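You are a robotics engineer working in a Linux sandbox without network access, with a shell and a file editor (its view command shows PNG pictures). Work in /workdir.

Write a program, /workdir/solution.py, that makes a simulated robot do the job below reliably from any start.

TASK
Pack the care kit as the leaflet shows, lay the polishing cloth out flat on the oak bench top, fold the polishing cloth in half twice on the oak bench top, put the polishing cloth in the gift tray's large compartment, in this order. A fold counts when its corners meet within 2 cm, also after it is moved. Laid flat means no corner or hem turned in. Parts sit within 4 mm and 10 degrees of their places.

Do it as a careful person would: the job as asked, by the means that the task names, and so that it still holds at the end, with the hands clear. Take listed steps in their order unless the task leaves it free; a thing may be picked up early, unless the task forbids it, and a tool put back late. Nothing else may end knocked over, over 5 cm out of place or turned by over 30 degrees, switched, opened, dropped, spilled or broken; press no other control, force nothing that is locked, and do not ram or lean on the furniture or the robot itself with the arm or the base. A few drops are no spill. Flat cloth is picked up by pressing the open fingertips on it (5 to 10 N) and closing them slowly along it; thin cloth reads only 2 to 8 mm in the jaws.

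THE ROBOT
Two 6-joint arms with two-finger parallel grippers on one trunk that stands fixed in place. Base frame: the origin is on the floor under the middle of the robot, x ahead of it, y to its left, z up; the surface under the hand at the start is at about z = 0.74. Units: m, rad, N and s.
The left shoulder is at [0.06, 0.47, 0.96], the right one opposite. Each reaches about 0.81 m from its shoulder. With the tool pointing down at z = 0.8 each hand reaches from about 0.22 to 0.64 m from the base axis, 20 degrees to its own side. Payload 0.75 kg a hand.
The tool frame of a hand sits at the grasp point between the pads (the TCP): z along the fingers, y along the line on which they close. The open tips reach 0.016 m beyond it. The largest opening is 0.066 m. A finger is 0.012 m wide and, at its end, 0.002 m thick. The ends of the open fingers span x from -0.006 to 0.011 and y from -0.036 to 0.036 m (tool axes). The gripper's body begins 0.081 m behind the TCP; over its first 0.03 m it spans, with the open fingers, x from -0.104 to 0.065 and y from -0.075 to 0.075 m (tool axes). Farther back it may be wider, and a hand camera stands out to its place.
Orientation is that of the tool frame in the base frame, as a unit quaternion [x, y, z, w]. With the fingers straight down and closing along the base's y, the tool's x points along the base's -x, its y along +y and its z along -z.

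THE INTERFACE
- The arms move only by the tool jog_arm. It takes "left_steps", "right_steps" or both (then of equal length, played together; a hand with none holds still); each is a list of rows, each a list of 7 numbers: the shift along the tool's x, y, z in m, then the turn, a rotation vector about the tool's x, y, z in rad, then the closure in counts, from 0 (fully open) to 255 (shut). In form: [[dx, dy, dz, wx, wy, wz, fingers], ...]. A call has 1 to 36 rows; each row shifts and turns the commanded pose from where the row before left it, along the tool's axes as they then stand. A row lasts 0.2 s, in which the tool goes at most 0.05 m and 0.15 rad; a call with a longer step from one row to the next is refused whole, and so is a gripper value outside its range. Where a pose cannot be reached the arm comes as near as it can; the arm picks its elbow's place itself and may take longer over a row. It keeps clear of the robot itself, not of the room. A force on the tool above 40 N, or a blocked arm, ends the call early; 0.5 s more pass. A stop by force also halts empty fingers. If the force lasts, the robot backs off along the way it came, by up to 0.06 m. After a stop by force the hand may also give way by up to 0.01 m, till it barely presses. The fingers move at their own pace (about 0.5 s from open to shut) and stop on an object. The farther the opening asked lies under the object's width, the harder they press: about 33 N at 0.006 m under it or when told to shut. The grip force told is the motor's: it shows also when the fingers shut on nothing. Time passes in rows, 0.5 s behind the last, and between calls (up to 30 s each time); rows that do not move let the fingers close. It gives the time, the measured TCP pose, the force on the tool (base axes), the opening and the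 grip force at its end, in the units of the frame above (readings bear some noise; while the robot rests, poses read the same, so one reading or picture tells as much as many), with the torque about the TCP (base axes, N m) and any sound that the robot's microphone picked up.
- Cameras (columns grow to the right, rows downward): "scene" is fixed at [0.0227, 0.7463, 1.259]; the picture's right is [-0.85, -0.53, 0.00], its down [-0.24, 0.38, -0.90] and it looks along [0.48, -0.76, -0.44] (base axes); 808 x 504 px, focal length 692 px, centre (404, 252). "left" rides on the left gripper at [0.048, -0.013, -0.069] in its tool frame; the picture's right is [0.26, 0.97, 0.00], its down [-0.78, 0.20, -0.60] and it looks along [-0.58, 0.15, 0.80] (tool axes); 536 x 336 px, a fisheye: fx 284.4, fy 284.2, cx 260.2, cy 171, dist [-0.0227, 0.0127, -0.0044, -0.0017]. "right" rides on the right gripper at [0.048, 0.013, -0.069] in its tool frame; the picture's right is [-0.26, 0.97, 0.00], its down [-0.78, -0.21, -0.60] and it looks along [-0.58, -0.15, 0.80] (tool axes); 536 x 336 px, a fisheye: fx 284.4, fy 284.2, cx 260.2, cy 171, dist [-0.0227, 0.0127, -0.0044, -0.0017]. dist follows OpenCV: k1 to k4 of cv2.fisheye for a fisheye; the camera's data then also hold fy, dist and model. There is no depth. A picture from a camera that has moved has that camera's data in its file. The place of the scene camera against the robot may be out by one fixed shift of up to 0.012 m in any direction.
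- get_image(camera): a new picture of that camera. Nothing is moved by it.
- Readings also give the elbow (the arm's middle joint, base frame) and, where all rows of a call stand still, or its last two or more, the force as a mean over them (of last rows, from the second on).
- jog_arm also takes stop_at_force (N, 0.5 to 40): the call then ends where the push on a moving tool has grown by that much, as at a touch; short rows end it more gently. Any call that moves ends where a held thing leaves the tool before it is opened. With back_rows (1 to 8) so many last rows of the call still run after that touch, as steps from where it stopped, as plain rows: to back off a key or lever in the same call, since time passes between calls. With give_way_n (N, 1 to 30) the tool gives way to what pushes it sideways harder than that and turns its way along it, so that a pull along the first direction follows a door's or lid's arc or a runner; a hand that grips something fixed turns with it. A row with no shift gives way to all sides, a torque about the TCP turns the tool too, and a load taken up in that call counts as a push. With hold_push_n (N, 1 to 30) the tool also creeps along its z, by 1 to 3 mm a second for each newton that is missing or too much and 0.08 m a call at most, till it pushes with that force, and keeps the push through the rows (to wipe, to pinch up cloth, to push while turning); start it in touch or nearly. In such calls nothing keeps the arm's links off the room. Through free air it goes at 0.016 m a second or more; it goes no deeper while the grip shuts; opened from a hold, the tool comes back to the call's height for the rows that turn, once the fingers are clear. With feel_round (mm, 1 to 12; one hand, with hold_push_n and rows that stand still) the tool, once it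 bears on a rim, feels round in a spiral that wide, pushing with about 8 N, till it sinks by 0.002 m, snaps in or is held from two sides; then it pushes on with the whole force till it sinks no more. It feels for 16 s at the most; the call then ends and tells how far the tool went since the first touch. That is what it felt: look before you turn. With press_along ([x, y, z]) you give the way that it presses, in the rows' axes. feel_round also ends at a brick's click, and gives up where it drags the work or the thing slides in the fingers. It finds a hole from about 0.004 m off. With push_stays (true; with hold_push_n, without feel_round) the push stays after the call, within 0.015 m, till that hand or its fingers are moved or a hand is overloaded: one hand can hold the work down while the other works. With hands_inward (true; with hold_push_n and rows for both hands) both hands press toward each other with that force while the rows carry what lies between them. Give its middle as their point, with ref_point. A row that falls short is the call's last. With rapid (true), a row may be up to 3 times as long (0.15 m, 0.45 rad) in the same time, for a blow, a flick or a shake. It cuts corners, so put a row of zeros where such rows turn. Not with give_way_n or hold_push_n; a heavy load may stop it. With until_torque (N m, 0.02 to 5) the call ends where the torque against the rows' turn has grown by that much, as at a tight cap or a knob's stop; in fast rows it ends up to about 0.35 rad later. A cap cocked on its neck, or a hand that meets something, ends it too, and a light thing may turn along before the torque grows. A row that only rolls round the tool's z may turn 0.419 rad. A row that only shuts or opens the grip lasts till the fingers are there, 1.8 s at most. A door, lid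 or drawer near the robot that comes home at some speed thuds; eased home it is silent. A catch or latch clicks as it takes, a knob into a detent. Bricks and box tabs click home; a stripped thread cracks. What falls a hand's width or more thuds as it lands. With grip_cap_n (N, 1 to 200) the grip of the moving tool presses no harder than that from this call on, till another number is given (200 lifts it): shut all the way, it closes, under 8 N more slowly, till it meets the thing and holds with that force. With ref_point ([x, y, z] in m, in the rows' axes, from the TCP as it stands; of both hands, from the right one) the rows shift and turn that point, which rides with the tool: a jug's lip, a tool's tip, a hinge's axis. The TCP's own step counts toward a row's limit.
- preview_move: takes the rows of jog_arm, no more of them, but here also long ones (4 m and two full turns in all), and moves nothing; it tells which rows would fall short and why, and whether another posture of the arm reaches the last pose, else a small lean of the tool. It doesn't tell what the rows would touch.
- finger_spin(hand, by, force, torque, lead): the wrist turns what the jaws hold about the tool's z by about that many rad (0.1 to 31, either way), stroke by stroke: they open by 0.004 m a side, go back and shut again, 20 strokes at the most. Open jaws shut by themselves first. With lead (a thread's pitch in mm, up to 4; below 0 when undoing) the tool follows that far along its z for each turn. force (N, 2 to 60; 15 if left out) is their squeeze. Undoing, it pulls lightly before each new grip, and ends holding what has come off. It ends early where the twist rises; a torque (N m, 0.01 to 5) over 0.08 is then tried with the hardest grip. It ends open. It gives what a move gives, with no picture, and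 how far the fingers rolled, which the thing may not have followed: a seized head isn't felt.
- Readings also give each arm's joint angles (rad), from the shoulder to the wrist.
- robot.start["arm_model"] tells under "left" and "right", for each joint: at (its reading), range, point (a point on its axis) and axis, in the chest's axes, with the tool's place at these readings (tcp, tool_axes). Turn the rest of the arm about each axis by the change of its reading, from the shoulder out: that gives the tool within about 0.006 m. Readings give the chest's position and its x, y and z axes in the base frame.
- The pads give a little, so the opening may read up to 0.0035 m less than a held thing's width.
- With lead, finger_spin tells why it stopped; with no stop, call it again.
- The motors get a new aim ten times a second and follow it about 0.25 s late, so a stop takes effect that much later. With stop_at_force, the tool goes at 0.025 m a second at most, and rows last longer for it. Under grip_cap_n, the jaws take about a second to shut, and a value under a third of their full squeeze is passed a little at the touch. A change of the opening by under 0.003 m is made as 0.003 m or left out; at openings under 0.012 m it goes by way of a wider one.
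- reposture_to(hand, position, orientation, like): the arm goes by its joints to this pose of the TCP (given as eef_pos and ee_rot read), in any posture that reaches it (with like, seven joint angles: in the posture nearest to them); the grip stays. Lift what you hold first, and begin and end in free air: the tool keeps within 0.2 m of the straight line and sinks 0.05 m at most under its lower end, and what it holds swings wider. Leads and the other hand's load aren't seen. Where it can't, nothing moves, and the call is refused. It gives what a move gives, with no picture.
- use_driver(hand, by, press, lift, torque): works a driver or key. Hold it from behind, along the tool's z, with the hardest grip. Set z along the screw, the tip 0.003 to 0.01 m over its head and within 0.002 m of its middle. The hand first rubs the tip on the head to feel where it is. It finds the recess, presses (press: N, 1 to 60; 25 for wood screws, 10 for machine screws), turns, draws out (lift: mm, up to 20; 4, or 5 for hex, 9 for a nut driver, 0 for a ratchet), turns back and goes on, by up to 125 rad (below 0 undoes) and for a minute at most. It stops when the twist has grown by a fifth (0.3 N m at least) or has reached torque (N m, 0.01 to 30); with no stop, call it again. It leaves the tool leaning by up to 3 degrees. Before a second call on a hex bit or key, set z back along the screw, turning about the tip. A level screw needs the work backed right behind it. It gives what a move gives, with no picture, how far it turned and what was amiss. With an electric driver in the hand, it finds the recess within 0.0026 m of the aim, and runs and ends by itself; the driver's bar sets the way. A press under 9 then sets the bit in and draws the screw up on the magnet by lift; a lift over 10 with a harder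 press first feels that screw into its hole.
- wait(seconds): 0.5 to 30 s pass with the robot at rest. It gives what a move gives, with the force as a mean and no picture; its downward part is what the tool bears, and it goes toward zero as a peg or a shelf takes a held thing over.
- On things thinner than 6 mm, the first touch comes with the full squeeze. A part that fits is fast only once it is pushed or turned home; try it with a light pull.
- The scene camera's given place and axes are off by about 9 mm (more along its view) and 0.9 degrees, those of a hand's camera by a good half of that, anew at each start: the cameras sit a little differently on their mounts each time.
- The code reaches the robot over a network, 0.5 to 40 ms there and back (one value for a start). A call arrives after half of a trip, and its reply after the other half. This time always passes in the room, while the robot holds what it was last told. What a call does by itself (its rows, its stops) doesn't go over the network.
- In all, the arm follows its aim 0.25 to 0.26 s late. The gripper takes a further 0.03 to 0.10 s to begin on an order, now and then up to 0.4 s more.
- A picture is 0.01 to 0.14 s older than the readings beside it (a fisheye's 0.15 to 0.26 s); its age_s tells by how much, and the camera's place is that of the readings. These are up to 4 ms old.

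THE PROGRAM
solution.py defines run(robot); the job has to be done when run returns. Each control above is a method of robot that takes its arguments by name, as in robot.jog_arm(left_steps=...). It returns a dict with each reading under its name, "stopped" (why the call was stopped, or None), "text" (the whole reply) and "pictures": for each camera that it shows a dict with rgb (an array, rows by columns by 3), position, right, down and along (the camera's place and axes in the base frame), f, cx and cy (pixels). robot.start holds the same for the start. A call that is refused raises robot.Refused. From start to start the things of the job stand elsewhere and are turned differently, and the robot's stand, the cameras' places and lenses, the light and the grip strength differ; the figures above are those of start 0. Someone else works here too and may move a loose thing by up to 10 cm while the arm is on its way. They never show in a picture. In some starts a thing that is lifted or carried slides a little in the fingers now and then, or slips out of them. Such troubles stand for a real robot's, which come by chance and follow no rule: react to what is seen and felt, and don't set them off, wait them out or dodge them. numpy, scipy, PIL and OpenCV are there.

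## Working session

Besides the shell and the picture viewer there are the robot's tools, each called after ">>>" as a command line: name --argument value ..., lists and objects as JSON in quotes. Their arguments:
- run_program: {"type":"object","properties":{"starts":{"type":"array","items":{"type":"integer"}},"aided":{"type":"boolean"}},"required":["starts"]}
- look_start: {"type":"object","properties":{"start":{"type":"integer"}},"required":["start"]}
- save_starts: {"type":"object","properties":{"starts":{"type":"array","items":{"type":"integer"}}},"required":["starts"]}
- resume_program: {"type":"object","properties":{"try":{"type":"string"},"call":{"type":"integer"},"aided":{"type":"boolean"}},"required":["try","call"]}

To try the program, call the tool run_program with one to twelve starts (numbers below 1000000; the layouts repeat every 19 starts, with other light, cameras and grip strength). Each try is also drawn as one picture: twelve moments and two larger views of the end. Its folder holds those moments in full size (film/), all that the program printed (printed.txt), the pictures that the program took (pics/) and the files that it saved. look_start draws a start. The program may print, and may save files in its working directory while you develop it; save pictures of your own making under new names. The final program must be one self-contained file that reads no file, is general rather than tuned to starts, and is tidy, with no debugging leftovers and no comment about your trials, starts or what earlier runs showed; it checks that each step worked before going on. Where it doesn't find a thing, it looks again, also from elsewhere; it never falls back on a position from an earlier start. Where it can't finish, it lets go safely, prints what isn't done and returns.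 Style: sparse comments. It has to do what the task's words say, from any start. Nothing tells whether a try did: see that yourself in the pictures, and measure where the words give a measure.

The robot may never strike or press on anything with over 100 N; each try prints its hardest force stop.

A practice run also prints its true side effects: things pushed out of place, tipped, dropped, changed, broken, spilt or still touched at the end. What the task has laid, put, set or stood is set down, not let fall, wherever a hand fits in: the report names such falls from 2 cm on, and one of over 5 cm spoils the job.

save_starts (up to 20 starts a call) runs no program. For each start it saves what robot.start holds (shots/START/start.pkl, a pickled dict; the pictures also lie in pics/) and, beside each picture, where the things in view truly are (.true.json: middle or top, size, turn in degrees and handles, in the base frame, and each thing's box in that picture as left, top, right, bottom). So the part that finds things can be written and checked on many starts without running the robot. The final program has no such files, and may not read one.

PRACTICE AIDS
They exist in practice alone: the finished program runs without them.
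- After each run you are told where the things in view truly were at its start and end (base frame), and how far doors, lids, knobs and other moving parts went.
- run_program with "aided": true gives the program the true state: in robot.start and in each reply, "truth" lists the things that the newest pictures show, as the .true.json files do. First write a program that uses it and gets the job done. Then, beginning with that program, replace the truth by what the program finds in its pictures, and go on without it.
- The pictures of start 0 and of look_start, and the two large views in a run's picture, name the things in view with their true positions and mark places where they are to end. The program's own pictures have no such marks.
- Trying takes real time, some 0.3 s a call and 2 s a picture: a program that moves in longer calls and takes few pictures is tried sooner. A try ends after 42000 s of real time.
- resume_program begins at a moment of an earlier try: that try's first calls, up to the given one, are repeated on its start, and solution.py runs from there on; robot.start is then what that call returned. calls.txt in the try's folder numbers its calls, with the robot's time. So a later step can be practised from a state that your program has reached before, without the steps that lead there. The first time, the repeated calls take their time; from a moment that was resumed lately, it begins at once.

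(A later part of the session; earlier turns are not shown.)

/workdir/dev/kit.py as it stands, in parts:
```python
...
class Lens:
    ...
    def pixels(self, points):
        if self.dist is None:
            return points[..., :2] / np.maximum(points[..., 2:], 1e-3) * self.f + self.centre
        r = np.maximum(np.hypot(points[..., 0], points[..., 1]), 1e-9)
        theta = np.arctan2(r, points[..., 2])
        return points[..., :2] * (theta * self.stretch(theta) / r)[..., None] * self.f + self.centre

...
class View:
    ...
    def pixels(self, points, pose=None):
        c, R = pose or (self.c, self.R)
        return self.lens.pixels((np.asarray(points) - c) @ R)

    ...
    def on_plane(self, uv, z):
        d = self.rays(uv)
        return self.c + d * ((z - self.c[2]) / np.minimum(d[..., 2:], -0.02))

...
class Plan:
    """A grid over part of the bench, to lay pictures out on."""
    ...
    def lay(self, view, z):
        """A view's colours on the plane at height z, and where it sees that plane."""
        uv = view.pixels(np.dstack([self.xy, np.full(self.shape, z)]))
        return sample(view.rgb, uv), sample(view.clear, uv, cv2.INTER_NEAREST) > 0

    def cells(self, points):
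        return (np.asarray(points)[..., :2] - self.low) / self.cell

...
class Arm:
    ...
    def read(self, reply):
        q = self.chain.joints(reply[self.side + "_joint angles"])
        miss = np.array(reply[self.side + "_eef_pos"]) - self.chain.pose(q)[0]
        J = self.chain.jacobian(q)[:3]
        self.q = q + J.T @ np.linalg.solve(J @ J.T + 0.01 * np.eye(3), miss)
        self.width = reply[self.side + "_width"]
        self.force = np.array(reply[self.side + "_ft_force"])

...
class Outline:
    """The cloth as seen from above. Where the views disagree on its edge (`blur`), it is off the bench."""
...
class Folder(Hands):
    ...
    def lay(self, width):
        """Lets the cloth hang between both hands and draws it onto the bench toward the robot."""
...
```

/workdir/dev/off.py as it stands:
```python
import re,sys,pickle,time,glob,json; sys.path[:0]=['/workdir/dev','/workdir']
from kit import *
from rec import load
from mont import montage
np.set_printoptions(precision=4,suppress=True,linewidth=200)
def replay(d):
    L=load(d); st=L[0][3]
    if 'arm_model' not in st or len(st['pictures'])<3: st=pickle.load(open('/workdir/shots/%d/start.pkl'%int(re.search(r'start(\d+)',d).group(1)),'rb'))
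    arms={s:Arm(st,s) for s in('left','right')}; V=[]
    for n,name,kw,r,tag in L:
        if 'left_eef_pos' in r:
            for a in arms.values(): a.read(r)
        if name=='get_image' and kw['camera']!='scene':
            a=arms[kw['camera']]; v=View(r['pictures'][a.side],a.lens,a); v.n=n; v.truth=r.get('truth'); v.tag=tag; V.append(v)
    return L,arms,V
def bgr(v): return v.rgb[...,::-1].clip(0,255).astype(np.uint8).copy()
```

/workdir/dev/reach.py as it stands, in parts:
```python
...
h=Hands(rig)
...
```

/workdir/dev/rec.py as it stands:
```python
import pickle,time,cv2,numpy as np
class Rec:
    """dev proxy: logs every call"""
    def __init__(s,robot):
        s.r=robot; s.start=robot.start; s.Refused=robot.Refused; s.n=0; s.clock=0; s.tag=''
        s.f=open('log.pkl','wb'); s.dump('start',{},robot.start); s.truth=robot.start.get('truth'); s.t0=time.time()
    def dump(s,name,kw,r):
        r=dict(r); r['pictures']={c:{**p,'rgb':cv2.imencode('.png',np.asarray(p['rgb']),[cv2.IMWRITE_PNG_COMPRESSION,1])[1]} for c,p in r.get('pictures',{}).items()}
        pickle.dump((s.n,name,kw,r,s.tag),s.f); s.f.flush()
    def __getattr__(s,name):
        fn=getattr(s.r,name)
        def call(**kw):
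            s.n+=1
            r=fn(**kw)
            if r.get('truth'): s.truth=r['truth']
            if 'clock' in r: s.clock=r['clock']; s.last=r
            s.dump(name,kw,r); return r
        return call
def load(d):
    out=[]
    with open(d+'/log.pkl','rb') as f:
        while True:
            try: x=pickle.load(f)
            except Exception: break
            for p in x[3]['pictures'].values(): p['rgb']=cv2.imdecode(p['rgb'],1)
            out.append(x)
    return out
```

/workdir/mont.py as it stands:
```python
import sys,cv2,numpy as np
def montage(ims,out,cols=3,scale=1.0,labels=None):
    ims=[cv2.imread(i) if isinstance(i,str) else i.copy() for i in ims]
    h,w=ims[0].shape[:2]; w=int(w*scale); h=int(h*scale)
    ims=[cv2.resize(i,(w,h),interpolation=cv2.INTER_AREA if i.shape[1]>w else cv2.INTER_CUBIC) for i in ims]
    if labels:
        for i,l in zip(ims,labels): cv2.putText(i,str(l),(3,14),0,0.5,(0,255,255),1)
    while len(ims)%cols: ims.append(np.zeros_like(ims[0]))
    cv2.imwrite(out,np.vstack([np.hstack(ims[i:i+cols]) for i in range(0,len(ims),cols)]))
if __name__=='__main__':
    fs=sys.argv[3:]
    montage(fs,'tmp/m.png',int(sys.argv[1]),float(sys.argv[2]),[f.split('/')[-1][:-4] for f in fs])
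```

```bash
cd /workdir; cat src/f_survey.py; cat dev/tracer.py; cat dev/sum.sh; sh dev/sum.sh '081_*'
```

```text
def is_cloth(c):
    r, g, b = c[..., 0], c[..., 1], c[..., 2]
    return (b > 1.16 * g + 2) & (r > 1.08 * g) & (b > 0.97 * r) & (b < 1.7 * r)


def is_pale(c):
    return (c.min(-1) > 70) & (c.min(-1) > 0.68 * c.max(-1)) & (c[..., 0] > 0.97 * c[..., 2])


def viewpoint(rig, arm, target, distance, toward, slant, yaw=None, ray=(-0.35, 0.0, 0.94)):
    """Joint angles from which the hand's camera looks at a target, slanted toward a bearing, or nearly so."""
    options = []
    for relax in (0, 0.15, 0.3, 0.45, 0.6, 0.9):
        sight = heading(toward) * math.sin(slant) - UP * math.cos(slant)
        sight = sight + relax * unit(at(target - arm.chain.shoulder, 0))
        for turn in np.arange(-3, 3.1, 0.25):
            R = swing(downward(turn) @ ray, sight) @ downward(turn)
            q = arm.solve(arm.facing(target, distance, R, ray), R, 0.005)
            if q is not None and abs(q[3]) < 1.4 and q[4] > 0.25:
                options.append((8 * relax + (np.abs(q - arm.goal).max() if yaw is None else 2 * abs(wrap(turn - yaw))), q))
    options.sort(key=lambda option: option[0])
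    return next((q for _, q in options if rig.arm_gap(arm, q, OPEN) > 0.025 and rig.apart(arm, q) > 0.025), None)


def inspect(rig, arm, target, distance, ways):
    """Pictures of a target from those of the given bearings and slants that the arm can manage."""
    views = []
    for toward, slant in ways:
        with contextlib.suppress(Trouble):
            rig.go(arm, viewpoint(rig, arm, target, distance, toward, slant), OPEN, alone=False, still=1)
            views.append(rig.look(arm))
    return views


def sweep(rig, ahead):
    """Pictures of the whole bench from high up."""
    views = []
    for aside, leans in ((0.2, (-0.12, 0.25, 0.6)), (0.46, (0.6, 0.25, -0.12))):
        for lean in leans:
            tracks = {}
            for arm in rig.arms:
                R = downward(0, lean)
                tracks[arm] = [arm.solve(np.array([ahead, aside * arm.outward, 1.27]) + arm.chain.hand * R[:, 2], R)]
            rig.follow(tracks, opening=OPEN, still=1)
            views += [rig.look(arm) for arm in rig.arms]
    return views


def survey(rig):
    """Finds the tray and calibrates the arms on it; gives the tray and all the pictures taken."""
    views, tray = [], None
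    for ahead in (0.32, 0.38):
        views += sweep(rig, ahead)
        fingers = {arm: match_fingers(arm, [v for v in views if v.arm is arm]) for arm in rig.arms}
        for view in views:
            view.update()
        tray = Tray.find(views)
        if tray:
            break
    else:
        raise Trouble("the gift tray was not found")
    rig.room["unseen"] = [Solid(at(tray.place, BENCH_Z), np.eye(3), (1, 1, 0.09))]
    close = []
    for arm in rig.arms:
        s = arm.outward
        for distance, toward, slant, yaw in ((0.36, 0, 0.35, 0), (0.25, 0, 0.5, -0.3), (0.26, -1.2, 0.6, -1.2),
                                             (0.33, -1.2, 0.2, -1.7), (0.26, 0.5, 0.45, 0.6)):
            rig.go(arm, viewpoint(rig, arm, at(tray.place, Tray.TOP), distance, toward * s, slant, yaw * s), still=1)
            close.append(rig.look(arm))
        rig.park(arm)
    calibrate(tray, close, fingers, (25, 12))
    fits = calibrate(tray, close + views, fingers, (6, 3))
    if np.median(fits[:len(close)]) < 0.6:
        raise Trouble("the gift tray's edges were not found")
    del rig.room["unseen"]
    rig.room["tray"] = tray.solids()
    return tray, close + views
"""dev harness: traces kit methods into log.txt, saves states for resuming"""
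import sys,os,re,time,pickle,functools,traceback,io; sys.path[:0]=['/workdir/dev']
import kit
from kit import *
from rec import Rec
np.set_printoptions(precision=4,suppress=True,linewidth=200)
class G: rec=None; depth=0; T={}; off=np.zeros(3); f=None; ctx={}; base=0
def mm(v): return np.round(np.asarray(v)*1000).astype(int).tolist()
def log(*a): print('%4d %4d'%(G.rec.n,G.rec.clock),' '*G.depth,*a,file=G.f,flush=True)
def truth(n):
    for t in G.rec.truth or []: G.T[t['name']]=t
    return G.T.get(n)
def cloth():
    c=truth('polishing cloth')
    return '' if not c else '%s %.2f'%(str(mm(np.array(c['own_corners'])+G.off-[0,0,.74])).replace(' ',''),c['lies_open'])
def start_no(): return int(re.search(r'start(\d+)',os.getcwd()).group(1))
class P(pickle.Pickler):
    def persistent_id(s,o):
        if isinstance(o,Rec): return 'rec'
        if isinstance(o,View): return 'view'
kit.Lens.__getstate__=lambda s:{k:v for k,v in s.__dict__.items() if k!='grid'}
def _set(s,d): s.__dict__.update(d); s.grid=s.rays(np.dstack(np.meshgrid(np.arange(s.shape[1]),np.arange(s.shape[0]))))
kit.Lens.__setstate__=_set
class U(pickle.Unpickler):
    def persistent_load(s,k): return G.rec if k=='rec' else None
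def save():
    with open('state%d.pkl'%G.rec.n,'wb') as f: P(f).dump((G.ctx,G.off,G.T))
def restore(d,n):
    G.ctx,G.off,G.T=U(open('/workdir/runs/%s/state%d.pkl'%(d,n),'rb')).load(); G.rec.n=n; return G.ctx
def begin(robot):
    G.rec=Rec(robot); G.f=open('log.txt','w'); return G.rec
def brief(r):
    if isinstance(r,Outline): return 'share %.2f'%r.share+(' c%s short %d '%(mm(r.centre[:2]),r.shortfall()[0]*1000) if r.share>.04 else '')
    if isinstance(r,Basket): return '%s %.0f'%(mm(r.place[:2]),math.degrees(r.yaw))
    if isinstance(r,np.ndarray): return str(mm(r)) if r.size<4 else ''
    if isinstance(r,Arm): return r.side
    if isinstance(r,(bool,np.bool_,str)): return str(r)
    if isinstance(r,float): return '%.3f'%r
    if hasattr(r,'brief'): return r.brief()
    return ''
def trace(cls,names,saving=(),state=cloth):
    for n in names.split():
        def w(fn,n=n):
            @functools.wraps(fn)
            def g(s,*a,**k):
                if n in saving: save()
                n0=G.rec.n; G.depth+=1; tag=G.rec.tag; G.rec.tag=n
                try: r=fn(s,*a,**k)
                except Exception as e:
                    G.depth-=1; G.rec.tag=tag; log('%s@%d'%(n,n0),'RAISED',repr(e)[:110]); raise
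                G.depth-=1; G.rec.tag=tag; log('%s@%d'%(n,n0),brief(a[0]) if a and isinstance(a[0],(Arm,str)) else '',brief(r),'w%.1f/%.1f'%tuple(x.width*1000 for x in s.rig.arms),state()); return r
            return g
        setattr(cls,n,w(getattr(cls,n)))
_follow=Rig.follow
def follow(s,tracks,*a,**k):
    for arm,t in tracks.items():
        t=[arm.goal]+list(t)
        if len(t)==2: t=list(np.linspace(t[0],t[1],6))
        t=t[::max(1,len(t)//12)]+t[-1:]
        pts=np.vstack([p+np.vstack([finger_points(round(arm.width,3)),HAND_BODY])@R.T for p,R in map(arm.pose,t)])
        for n,so in s.room.items():
            if n not in('bench','unseen') and so and n not in G.ctx.get('quiet',()):
                g=min(x.gaps(pts).min() for x in so)
                if g<.003: log('  near',arm.side,n,round(g*1000))
    T={a:[a.goal]+list(tracks.get(a,[a.goal]*len(next(iter(tracks.values()))))) for a in s.arms}
    g=min(s.apart(s.left,a,b) for a,b in list(zip(T[s.left],T[s.right]))[::3])
    if g<0: log('  arms apart',round(g*1000))
    try: return _follow(s,tracks,*a,**k)
    except Stopped as e: log('  stopped',str(e)[:100]); raise
Rig.follow=follow
def guarded(fn):
    def run(robot):
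        try: fn(robot)
        except Exception as ex:
            log('EXC',repr(ex),[(f.name,f.lineno) for f in traceback.extract_tb(ex.__traceback__) if f.name!='g'][1:])
    return run
def cached(rig):
    """calibration and bench of starts 0-18 from the stored survey"""
    E,pl,T=pickle.load(open('/workdir/tmp/cal%d.pkl'%start_no(),'rb')); bench,basket=pickle.load(open('/workdir/tmp/bench%d.pkl'%start_no(),'rb'))
    for a in rig.arms: a.errors=E[a.side]
    tray=Tray(pl); G.off=at(pl[:2]-T['gift tray']['centre'][:2],0); G.T=T
    rig.room.update(bench.solids,tray=tray.solids(),basket=basket.solids())
    return tray,bench,basket
def resume(robot,d,n,call=None):
    begin(robot); c=restore(d,n); rig=c['f'].rig
    if call:
        G.rec.n=call
        for a in rig.arms: a.read(robot.start); a.rest(); a.opening=0 if a.width<.02 else a.width
    return c
def pic(*cs):
    for c in cs or ['scene']: G.rec.get_image(camera=c)
    log('pic',*[mm(a.tips()-[0,0,.74]) for a in G.ctx['f'].rig.arms],cloth())
def stepwise(rig,*cs):
    mv=rig.move
    def move(paths,*a,**k):
        for i in range(len(next(iter(paths.values())))):
            mv({x:p[i:i+1] for x,p in paths.items()},*a,**k); pic(*cs)
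    rig.move=move
for d in /workdir/runs/$1; do echo -n "${d##*start}: "; grep -E " (draw_out|trail|lay|turn|tow|spread|recover|smooth)@| (F1|F2|IN|TROUBLE|EXC|near|CHECK) " $d/log.txt | sed 's/, /,/g' | awk '/RAISED/{sub(/@.*/,"",$3); printf "!%s ",$3; next} /spread@/{printf "FLAT%s(%s,t%s) ",substr($NF,2),$1,$2; next} /@/{sub(/@.*/,"",$3); printf "%s%s ",($3=="turn"?"u":$3=="tow"?"w":$3),substr($NF,3); next} {$2=""; printf "{%s} ",substr($0,1,75)}'; echo; done
10: draw_out41 u42 w99 lay99 w98 FLAT.98(120,t238) {155  F1 [[5,-7,6],[-4,10,2]]} {181  F2 [[-5,9,2],[-11,16,6],[16,9,12]] 28} trail58 trail54 u54 w43 lay43 trail38 u40 w34 lay34 u36 w34 lay34 u40 w37 lay37 u39 w38 lay38 u39 w38 lay38 trail33 trail37 u46 w93 lay93 w96 w97 w96 lay96 !spread {675  EXC SystemError('time') [('run',40),('spread',2006),('see',7)]} 
11: draw_out37 u38 recover34 trail55 !lay recover26 trail45 u44 recover35 trail44 trail40 trail41 trail37 trail40 trail44 u52 u49 u47 recover42 trail54 !lay !trail recover21 trail40 u41 u40 w92 lay92 w94 w95 w94 w96 w94 lay94 w94 w95 w93 lay93 w93 w95 !spread {636  EXC SystemError('time') [('run',40),('spread',2006),('see',7)]} 
12: draw_out44 u41 u40 u39 u40 u41 w97 lay97 w99 FLAT.99(166,t342) {199  F1 [[0,-5,7],[-13,1,10]]} {225  F2 [[-14,20,7],[-12,2,7],[31,135,8]] 140} trail34 u35 u35 u35 w41 lay41 trail48 u48 recover45 trail50 u52 w70 lay70 w71 w70 w93 lay93 w93 w93 w94 w95 w97 u97 w97 lay97 w96 w98 !lay !spread {652  EXC SystemError('time') [('run',40),('spread',2029),('open_out',1979),} 
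13: draw_out41 u46 u47 w90 lay90 w99 w98 FLAT.98(142,t293) {176  F1 [[-5,-9,13],[-79,23,6]]} trail28 trail31 u31 !lay recover42 trail38 u40 w85 lay85 w88 w88 w87 w87 w97 lay97 w97 w99 w97 w98 lay98 w98 w99 w99 FLAT.99(520,t1017) {555  F1 [[-15,-10,18],[0,-2,5]]} {581  F2 [[3,-2,7],[-28,13,12],[-6,42,36]] 45} {597  IN [[4,-3,5],[-25,8,10],[-9,46,28]] 51} 
14: draw_out44 u44 u44 w99 lay99 w98 w98 w00 lay00 w00 FLAT.00(192,t370) {225  F1 [[2,-5,11],[-10,3,2]]} {251  F2 [[-11,3,2],[-11,2,7],[-13,25,8]] 28} trail39 u38 u36 w98 lay98 w99 FLAT.99(342,t628) {375  F1 [[4,-3,4],[-11,3,6]]} {401  F2 [[-5,2,2],[-11,4,2],[-9,7,4]] 12} trail44 u42 u41 w00 lay00 w99 FLAT.99(491,t884) {524  F1 [[-2,2,2],[-3,10,5]]} {550  F2 [[-1,11,0],[0,15,9],[-1,-3,11]] 18} {566  IN [[4,-10,2],[10,9,5],[3,-6,10]] 20} 
15: draw_out38 u43 w51 lay51 u58 u57 w97 lay97 w97 FLAT.97(185,t356) {217  F1 [[-8,-1,2],[-7,2,2]]} {243  F2 [[-7,1,2],[9,-8,4],[-4,-1,12]] 18} trail51 u50 u50 w99 lay99 w99 FLAT.99(332,t610) {365  F1 [[-4,-3,19],[-3,36,15]]} trail29 u29 recover28 recover28 trail35 u36 w77 lay77 w80 w78 w90 w85 w97 lay97 w97 w97 FLAT.97(595,t1117) {628  F1 [[-5,-20,15],[21,8,20]]} trail43 u42 u41 !lay recover28 !spread {691  EXC SystemError('time') [('run',40),('spread',2006),('see',7)]} 
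16: draw_out40 u41 w99 lay99 w99 w99 FLAT.99(134,t281) {166  F1 [[-2,-9,2],[-22,-2,3]]} {192  F2 [[8,0,0],[-22,-1,4],[10,-1,8]] 32} trail51 u51 w99 lay99 w00 FLAT.00(271,t525) {303  F1 [[-9,-3,2],[-26,-9,1]]} {329  F2 [[-5,-20,1],[-26,-8,1],[-2,-4,6]] 27} trail49 u48 w50 lay50 u51 w53 lay53 u54 w53 lay53 u54 w55 lay55 u59 w98 lay98 w99 FLAT.99(615,t1161) {647  F1 [[-2,1,13],[9,10,4]]} {673  F2 [[16,-2,0],[11,6,1],[-3,16,30]] 26} {689  IN [[16,-2,0],[9,-2,3],[-1,16,29]] 25} 
17: draw_out43 u45 u46 w99 lay99 w98 FLAT.98(125,t245) {158  F1 [[-29,-4,14],[-70,16,5]]} trail28 u29 trail51 u52 recover40 trail31 u32 u32 u32 u31 recover32 trail64 w96 lay96 w96 w98 w98 lay98 w98 FLAT.98(445,t825) {479  F1 [[9,-1,10],[-11,-26,0]]} {505  F2 [[11,25,1],[1,-15,21],[-20,18,40]] 41} {519  IN [[5,20,1],[0,-11,20],[-17,11,29]] 31} 
18: draw_out41 trail30 trail53 u53 u57 w58 lay58 u63 u62 w99 lay99 w99 FLAT.99(226,t433) {259  F1 [[-23,12,2],[-4,4,2]]} {285  F2 [[3,2,0],[-15,11,15],[-35,32,17]] 48} trail33 u35 u36 u36 w95 lay95 w92 w96 w99 lay99 w97 w98 FLAT.98(488,t891) {521  F1 [[-5,1,2],[8,20,40]]} trail24 trail39 trail42 u42 recover40 u42 recover38 trail24 trail51 u51 !spread {681  EXC SystemError('time') [('run',40),('spread',2029),('open_out',1986),} 
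3: draw_out43 u46 u47 w94 lay94 w95 w95 w99 lay99 w99 FLAT.99(193,t385) {225  F1 [[-14,0,2],[-4,5,6]]} {251  F2 [[-5,5,6],[9,13,8],[-63,98,13]] 117} trail32 u33 trail37 trail50 u52 recover41 u40 w77 lay77 w78 w76 w80 w79 w80 u77 trail48 u58 u59 u58 u58 u58 u59 recover59 u59 u59 u59 u59 u59 u58 recover58 trail37 u37 u38 !lay !spread {694  EXC SystemError('time') [('run',40),('spread',2029),('open_out',1979),} 
6: draw_out41 u42 w98 lay98 w99 FLAT.99(116,t227) {149  F1 [[6,-12,18],[-12,20,13]]} {175  F2 [[-7,15,7],[-13,5,24],[-43,17,39]] 46} trail47 u47 u47 w43 lay43 u44 w43 lay43 u44 w42 lay42 u44 w43 lay43 u44 w44 lay44 u45 w44 lay44 u44 w44 lay44 u45 w44 lay44 u43 trail47 recover46 u48 u51 u50 !spread {673  EXC SystemError('time') [('run',40),('spread',2029),('open_out',1986),} 
8: draw_out46 u47 w90 lay90 w97 w99 u98 FLAT.98(144,t292) {176  F1 [[-10,-9,12],[-7,-1,0]]} {202  F2 [[9,1,0],[-7,9,5],[7,19,11]] 20} trail33 trail45 u47 w95 lay95 w97 w96 w97 lay97 w97 w97 w98 lay98 w98 w98 w97 lay97 w98 w98 w98 lay98 w98 w98 w97 lay97 w97 w98 w97 lay97 w98 !spread {655  EXC SystemError('time') [('run',40),('spread',2026),('unroll',1957),('} 
```

```bash
cd /workdir/dev; cat > fv.py <<'E'
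"""fv.py run kind cols view [first count]: plan views of the fold states with true corners"""
from off import *
run,kind,cols,vi=sys.argv[1],sys.argv[2],int(sys.argv[3]),int(sys.argv[4])
D=[d for d in pickle.load(open('/workdir/tmp/folds_%s.pkl'%run,'rb')) if d[2]==kind]
if len(sys.argv)>5: D=D[int(sys.argv[5]):][:int(sys.argv[6])]
ims=[];lab=[]
for name,call,_,vs,c in D:
    o=Outline(vs); h=np.array([.1,.165 if kind=='F1' else .1])
    plan=Plan(o.centre[:2]-h,o.centre[:2]+h-1e-6,2*h[1]*cols/1560)
    im=np.zeros(plan.shape+(3,))
    for v in vs+[vs[vi]]:
        col,s=plan.lay(v,.745); im[s]=col[s]
    im=(255*(im.clip(0,200)/200)**.9)[...,::-1].astype(np.uint8).copy()
    for i,p in enumerate(c[np.argsort(c[:,2])]): cv2.circle(im,tuple(plan.cells(v.on_plane(v.pixels(p),.745)).astype(int).tolist()),3,[(0,0,255),(0,255,0),(255,255,0),(0,255,255)][i],1)
    ims.append(np.ascontiguousarray(im.transpose(1,0,2)[::-1,::-1])); lab.append('%s:%d'%(name[4:],call))
montage(ims,'/workdir/tmp/m.png',cols,1,lab)
E
python3 fv.py 081 F1 4 1
```

```text
(no output)
```

View /workdir/tmp/m.png

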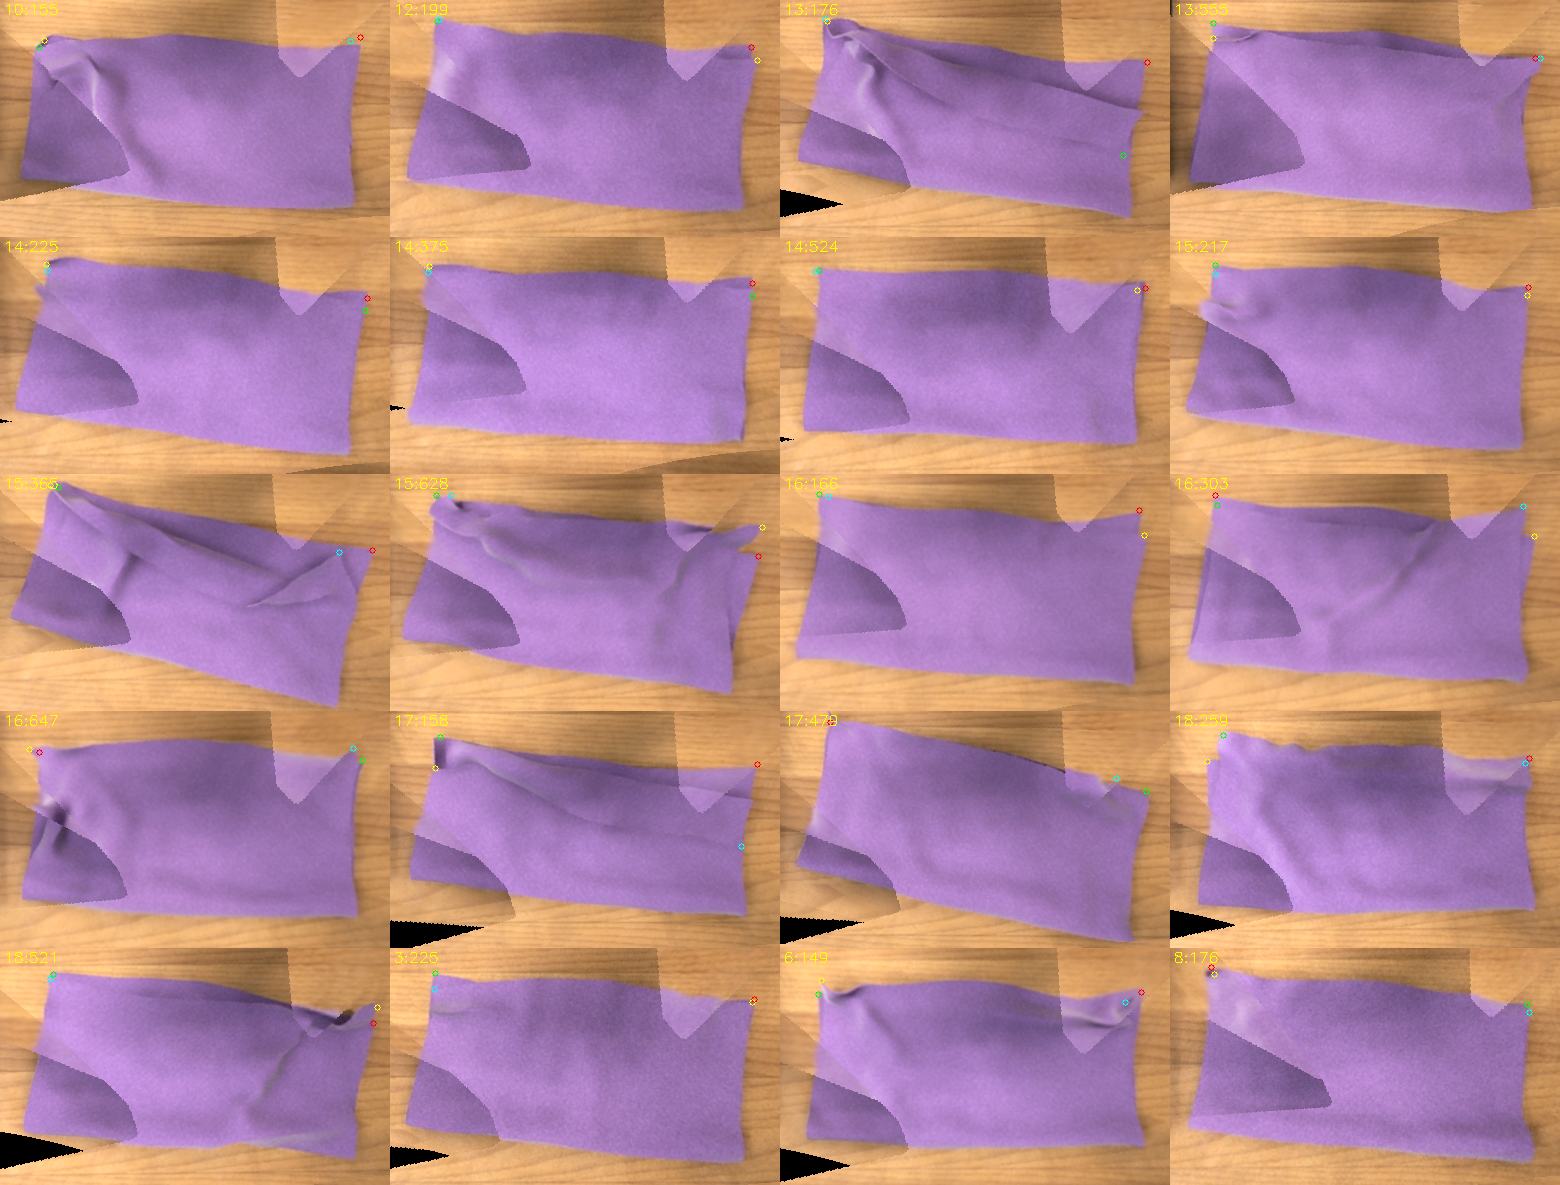

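```bash
cd /workdir/dev; python3 fv.py 081 F2 5 1
```

```text
(no output)
```

View /workdir/tmp/m.png

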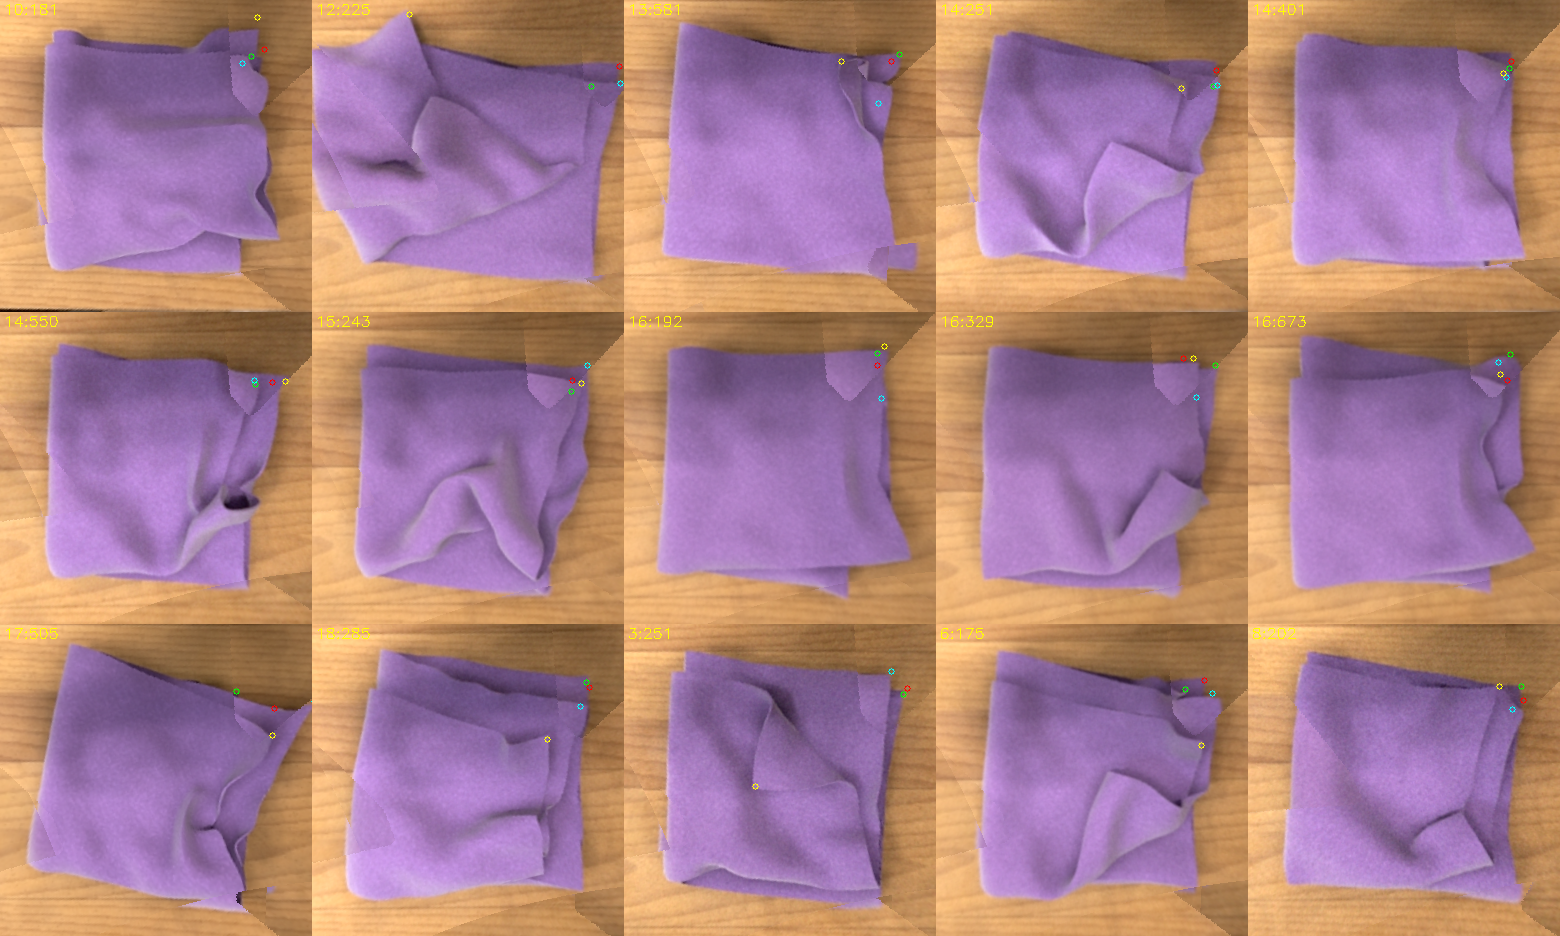

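```bash
cd /workdir/dev; cat x_mid.py; cat last.py; ls ../runs | grep ^054; cut -c1-200 ../runs/054_start7/log.txt | tail -15; python3 - <<'E'
from off import *
L=load('/workdir/runs/081_start14')
for n,name,kw,r,tag in L[::-1]:
    T=[t for t in r.get('truth') or [] if t['name']=='polishing cloth']
    if T: print(T[0]); break
E
```

```text
import sys; sys.path[:0]=['/workdir/dev']
from tracer import *
trace(Folder,'see',saving=('see',))
FLAT={7:('053_start7',111),6:('053_start6',168),0:('045_start0',114),12:('045_start12',303)}
def across(f,arm,o,place,axis,yaw,opening,alone=True):
    def mid(): return (o.hem(place+.13*axis,axis)+o.hem(place-.13*axis,-axis))/2
    _,R=f.stance(arm,[mid()],[yaw],opening)
    f.hover(arm,mid(),R,opening,alone=alone); a=mid(); o.refresh(f.rig.look(arm)); log('mid',mm(a),mm(mid()),R[:,2].round(2),cloth())
    f.touch(arm,mid(),R,opening); ok=f.pinch(arm); o.refresh(f.rig.look(arm)); log('pinched',arm.width,mm(arm.tips()),mm(mid()),cloth())
    return R
@guarded
def run(robot):
    c=resume(robot,*FLAT[start_no()]); f=c['f']; rig=f.rig; L,Rr=f.helper,f.main
    o=f.see(); by=f.spot(.15,.17)-o.centre
    if norm(by)>.012: f.shift(o,by); o=f.see()
    n0,n1,f0,f1=f.corners(o); ahead=unit(f0+f1-n0-n1); aside=np.cross(ahead,UP)
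    P={L:(n0+f0)/2+.045*aside,Rr:(n1+f1)/2-.045*aside}; Y={L:bearing(aside),Rr:bearing(-aside)}
    for a in P: across(f,a,o,P[a],ahead,Y[a],.045,a is L)
    T={a:at(a.tips(),0) for a in P}; x0=T[L][0]-f.origin[0]
    def go(*marks,**k):
        rig.move({a:[f.over(a,T[a]+[x-x0,0,0],h,ry(l)@downward(Y[a])) for x,h,l in marks] for a in P},.1,**k); pic('scene','right')
    go((x0,.08,0),(.19,.17,0),still=5)
    go((.185,.135,0),(.14,.09,0)); go((.09,.04,.1)); go((.05,.02,.2),(.025,.012,.2))
    f.let_go(L,Rr); pic('scene','right'); f.last_seen=f.spot(.08,.17)
    o=f.see(.3)
    n0,n1,f0,f1=f.corners(o); along=unit(n1+f1-n0-f0); ahead=np.cross(UP,along)
    R=across(f,Rr,o,o.centre+.02*ahead,along,bearing(ahead),.06); t=at(Rr.tips(),0)
    def go(*marks,**k):
        rig.move({Rr:[f.over(Rr,t+s*along+.04*ahead*(h!=.081),h,R) for s,h in marks]},.1,**k); pic('scene','right')
    go((0,.081),(.12,.17),still=5)
    go((.115,.13),(.07,.085)); go((.02,.04)); go((-.02,.022),(-.04,.015))
    f.let_go(Rr); pic('scene','right'); f.see(.25)
"""last.py pattern cols scale i j ..: pictures by index from the end of each run"""
from off import *
import glob
ims=[];lab=[]
for d in sorted(glob.glob('/workdir/runs/'+sys.argv[1])):
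    P=[(n,c,p) for n,name,kw,r,tag in load(d) if name=='get_image' for c,p in r['pictures'].items()]
    for i in map(int,sys.argv[4:]):
        n,c,p=P[i]; ims.append(p['rgb'][...,::-1].copy()); lab.append('%s:%d'%(d.split('/')[-1].replace('start',''),n))
montage(ims,'/workdir/tmp/m.png',int(sys.argv[2]),float(sys.argv[3]),lab)
054_start7
 150  311  pic [346, -116, 40] [355, -294, 41] [[453,-345,1],[453,-72,4],[413,-55,1],[435,-331,1]] 0.42
 150  311    arms apart -18
 153  313  pic [285, -119, 21] [288, -296, 11] [[411,-345,1],[408,-70,4],[368,-55,1],[392,-330,1]] 0.48
 154  314    arms apart -18
 157  316  pic [283, -119, 88] [286, -297, 78] [[412,-345,1],[408,-71,4],[369,-55,1],[392,-330,1]] 0.51
 157  316     arms apart -18
 164  327  see@157  share 0.48 c[337, -201] short 77 (273,-344 a1.3 s1.0) (261,-66 a1.4 s1.0) (363,-56 a2.5 s0.0) (408,-73 a1.6 s1.0) (409,-340 a1.3 s1.0) w40.0/66.0 [[412,-345,1],[408,-71,4],[369,-55
 166  330  mid [357, -198, 0] [357, -198, 0] [ 0.  0. -1.] [[412,-345,1],[408,-71,4],[369,-55,1],[392,-330,1]] 0.51
 170  341  pinched 0.005 [357, -197, 745] [357, -198, 0] [[427,-313,1],[427,-112,3],[394,-89,1],[406,-303,1]] 0.42
 173  346  pic [320, 419, 274] [399, -317, 169] [[482,-349,62],[483,-305,100],[447,-315,61],[455,-331,54]] 0.13
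 176  348  pic [320, 419, 274] [399, -267, 84] [[477,-308,1],[475,-237,14],[449,-284,1],[449,-305,1]] 0.20
 179  350  pic [320, 419, 274] [397, -217, 40] [[478,-314,1],[482,-209,1],[450,-286,1],[452,-306,1]] 0.29
 182  351  pic [320, 419, 274] [397, -157, 14] [[482,-264,1],[473,-199,1],[455,-247,2],[453,-268,1]] 0.27
 186  354  pic [320, 419, 274] [396, -156, 82] [[482,-270,1],[473,-199,1],[455,-250,2],[453,-272,1]] 0.29
 192  362  see@186  share 0.28 c[393, -210] short 107 (338,-298 a1.4 s0.9) (316,-162 a2.0 s0.3) (423,-116 a2.0 s0.1) (451,-132 a1.9 s0.4) (468,-191 a2.2 s0.0) (477,-268 a1.2 s1.0) w40.0/66.0 [[482,-27
{'name': 'polishing cloth', 'centre': [0.347, 0.098, 0.751], 'corners': [[0.28, 0.16, 0.757], [0.272, 0.038, 0.75], [0.41, 0.025, 0.752], [0.414, 0.163, 0.763]], 'top_z': 0.778, 'own_corners': [[0.41, 0.025, 0.752], [0.416, 0.044, 0.755], [0.409, 0.029, 0.76], [0.406, 0.035, 0.75]], 'lies_open': 0.26}
```

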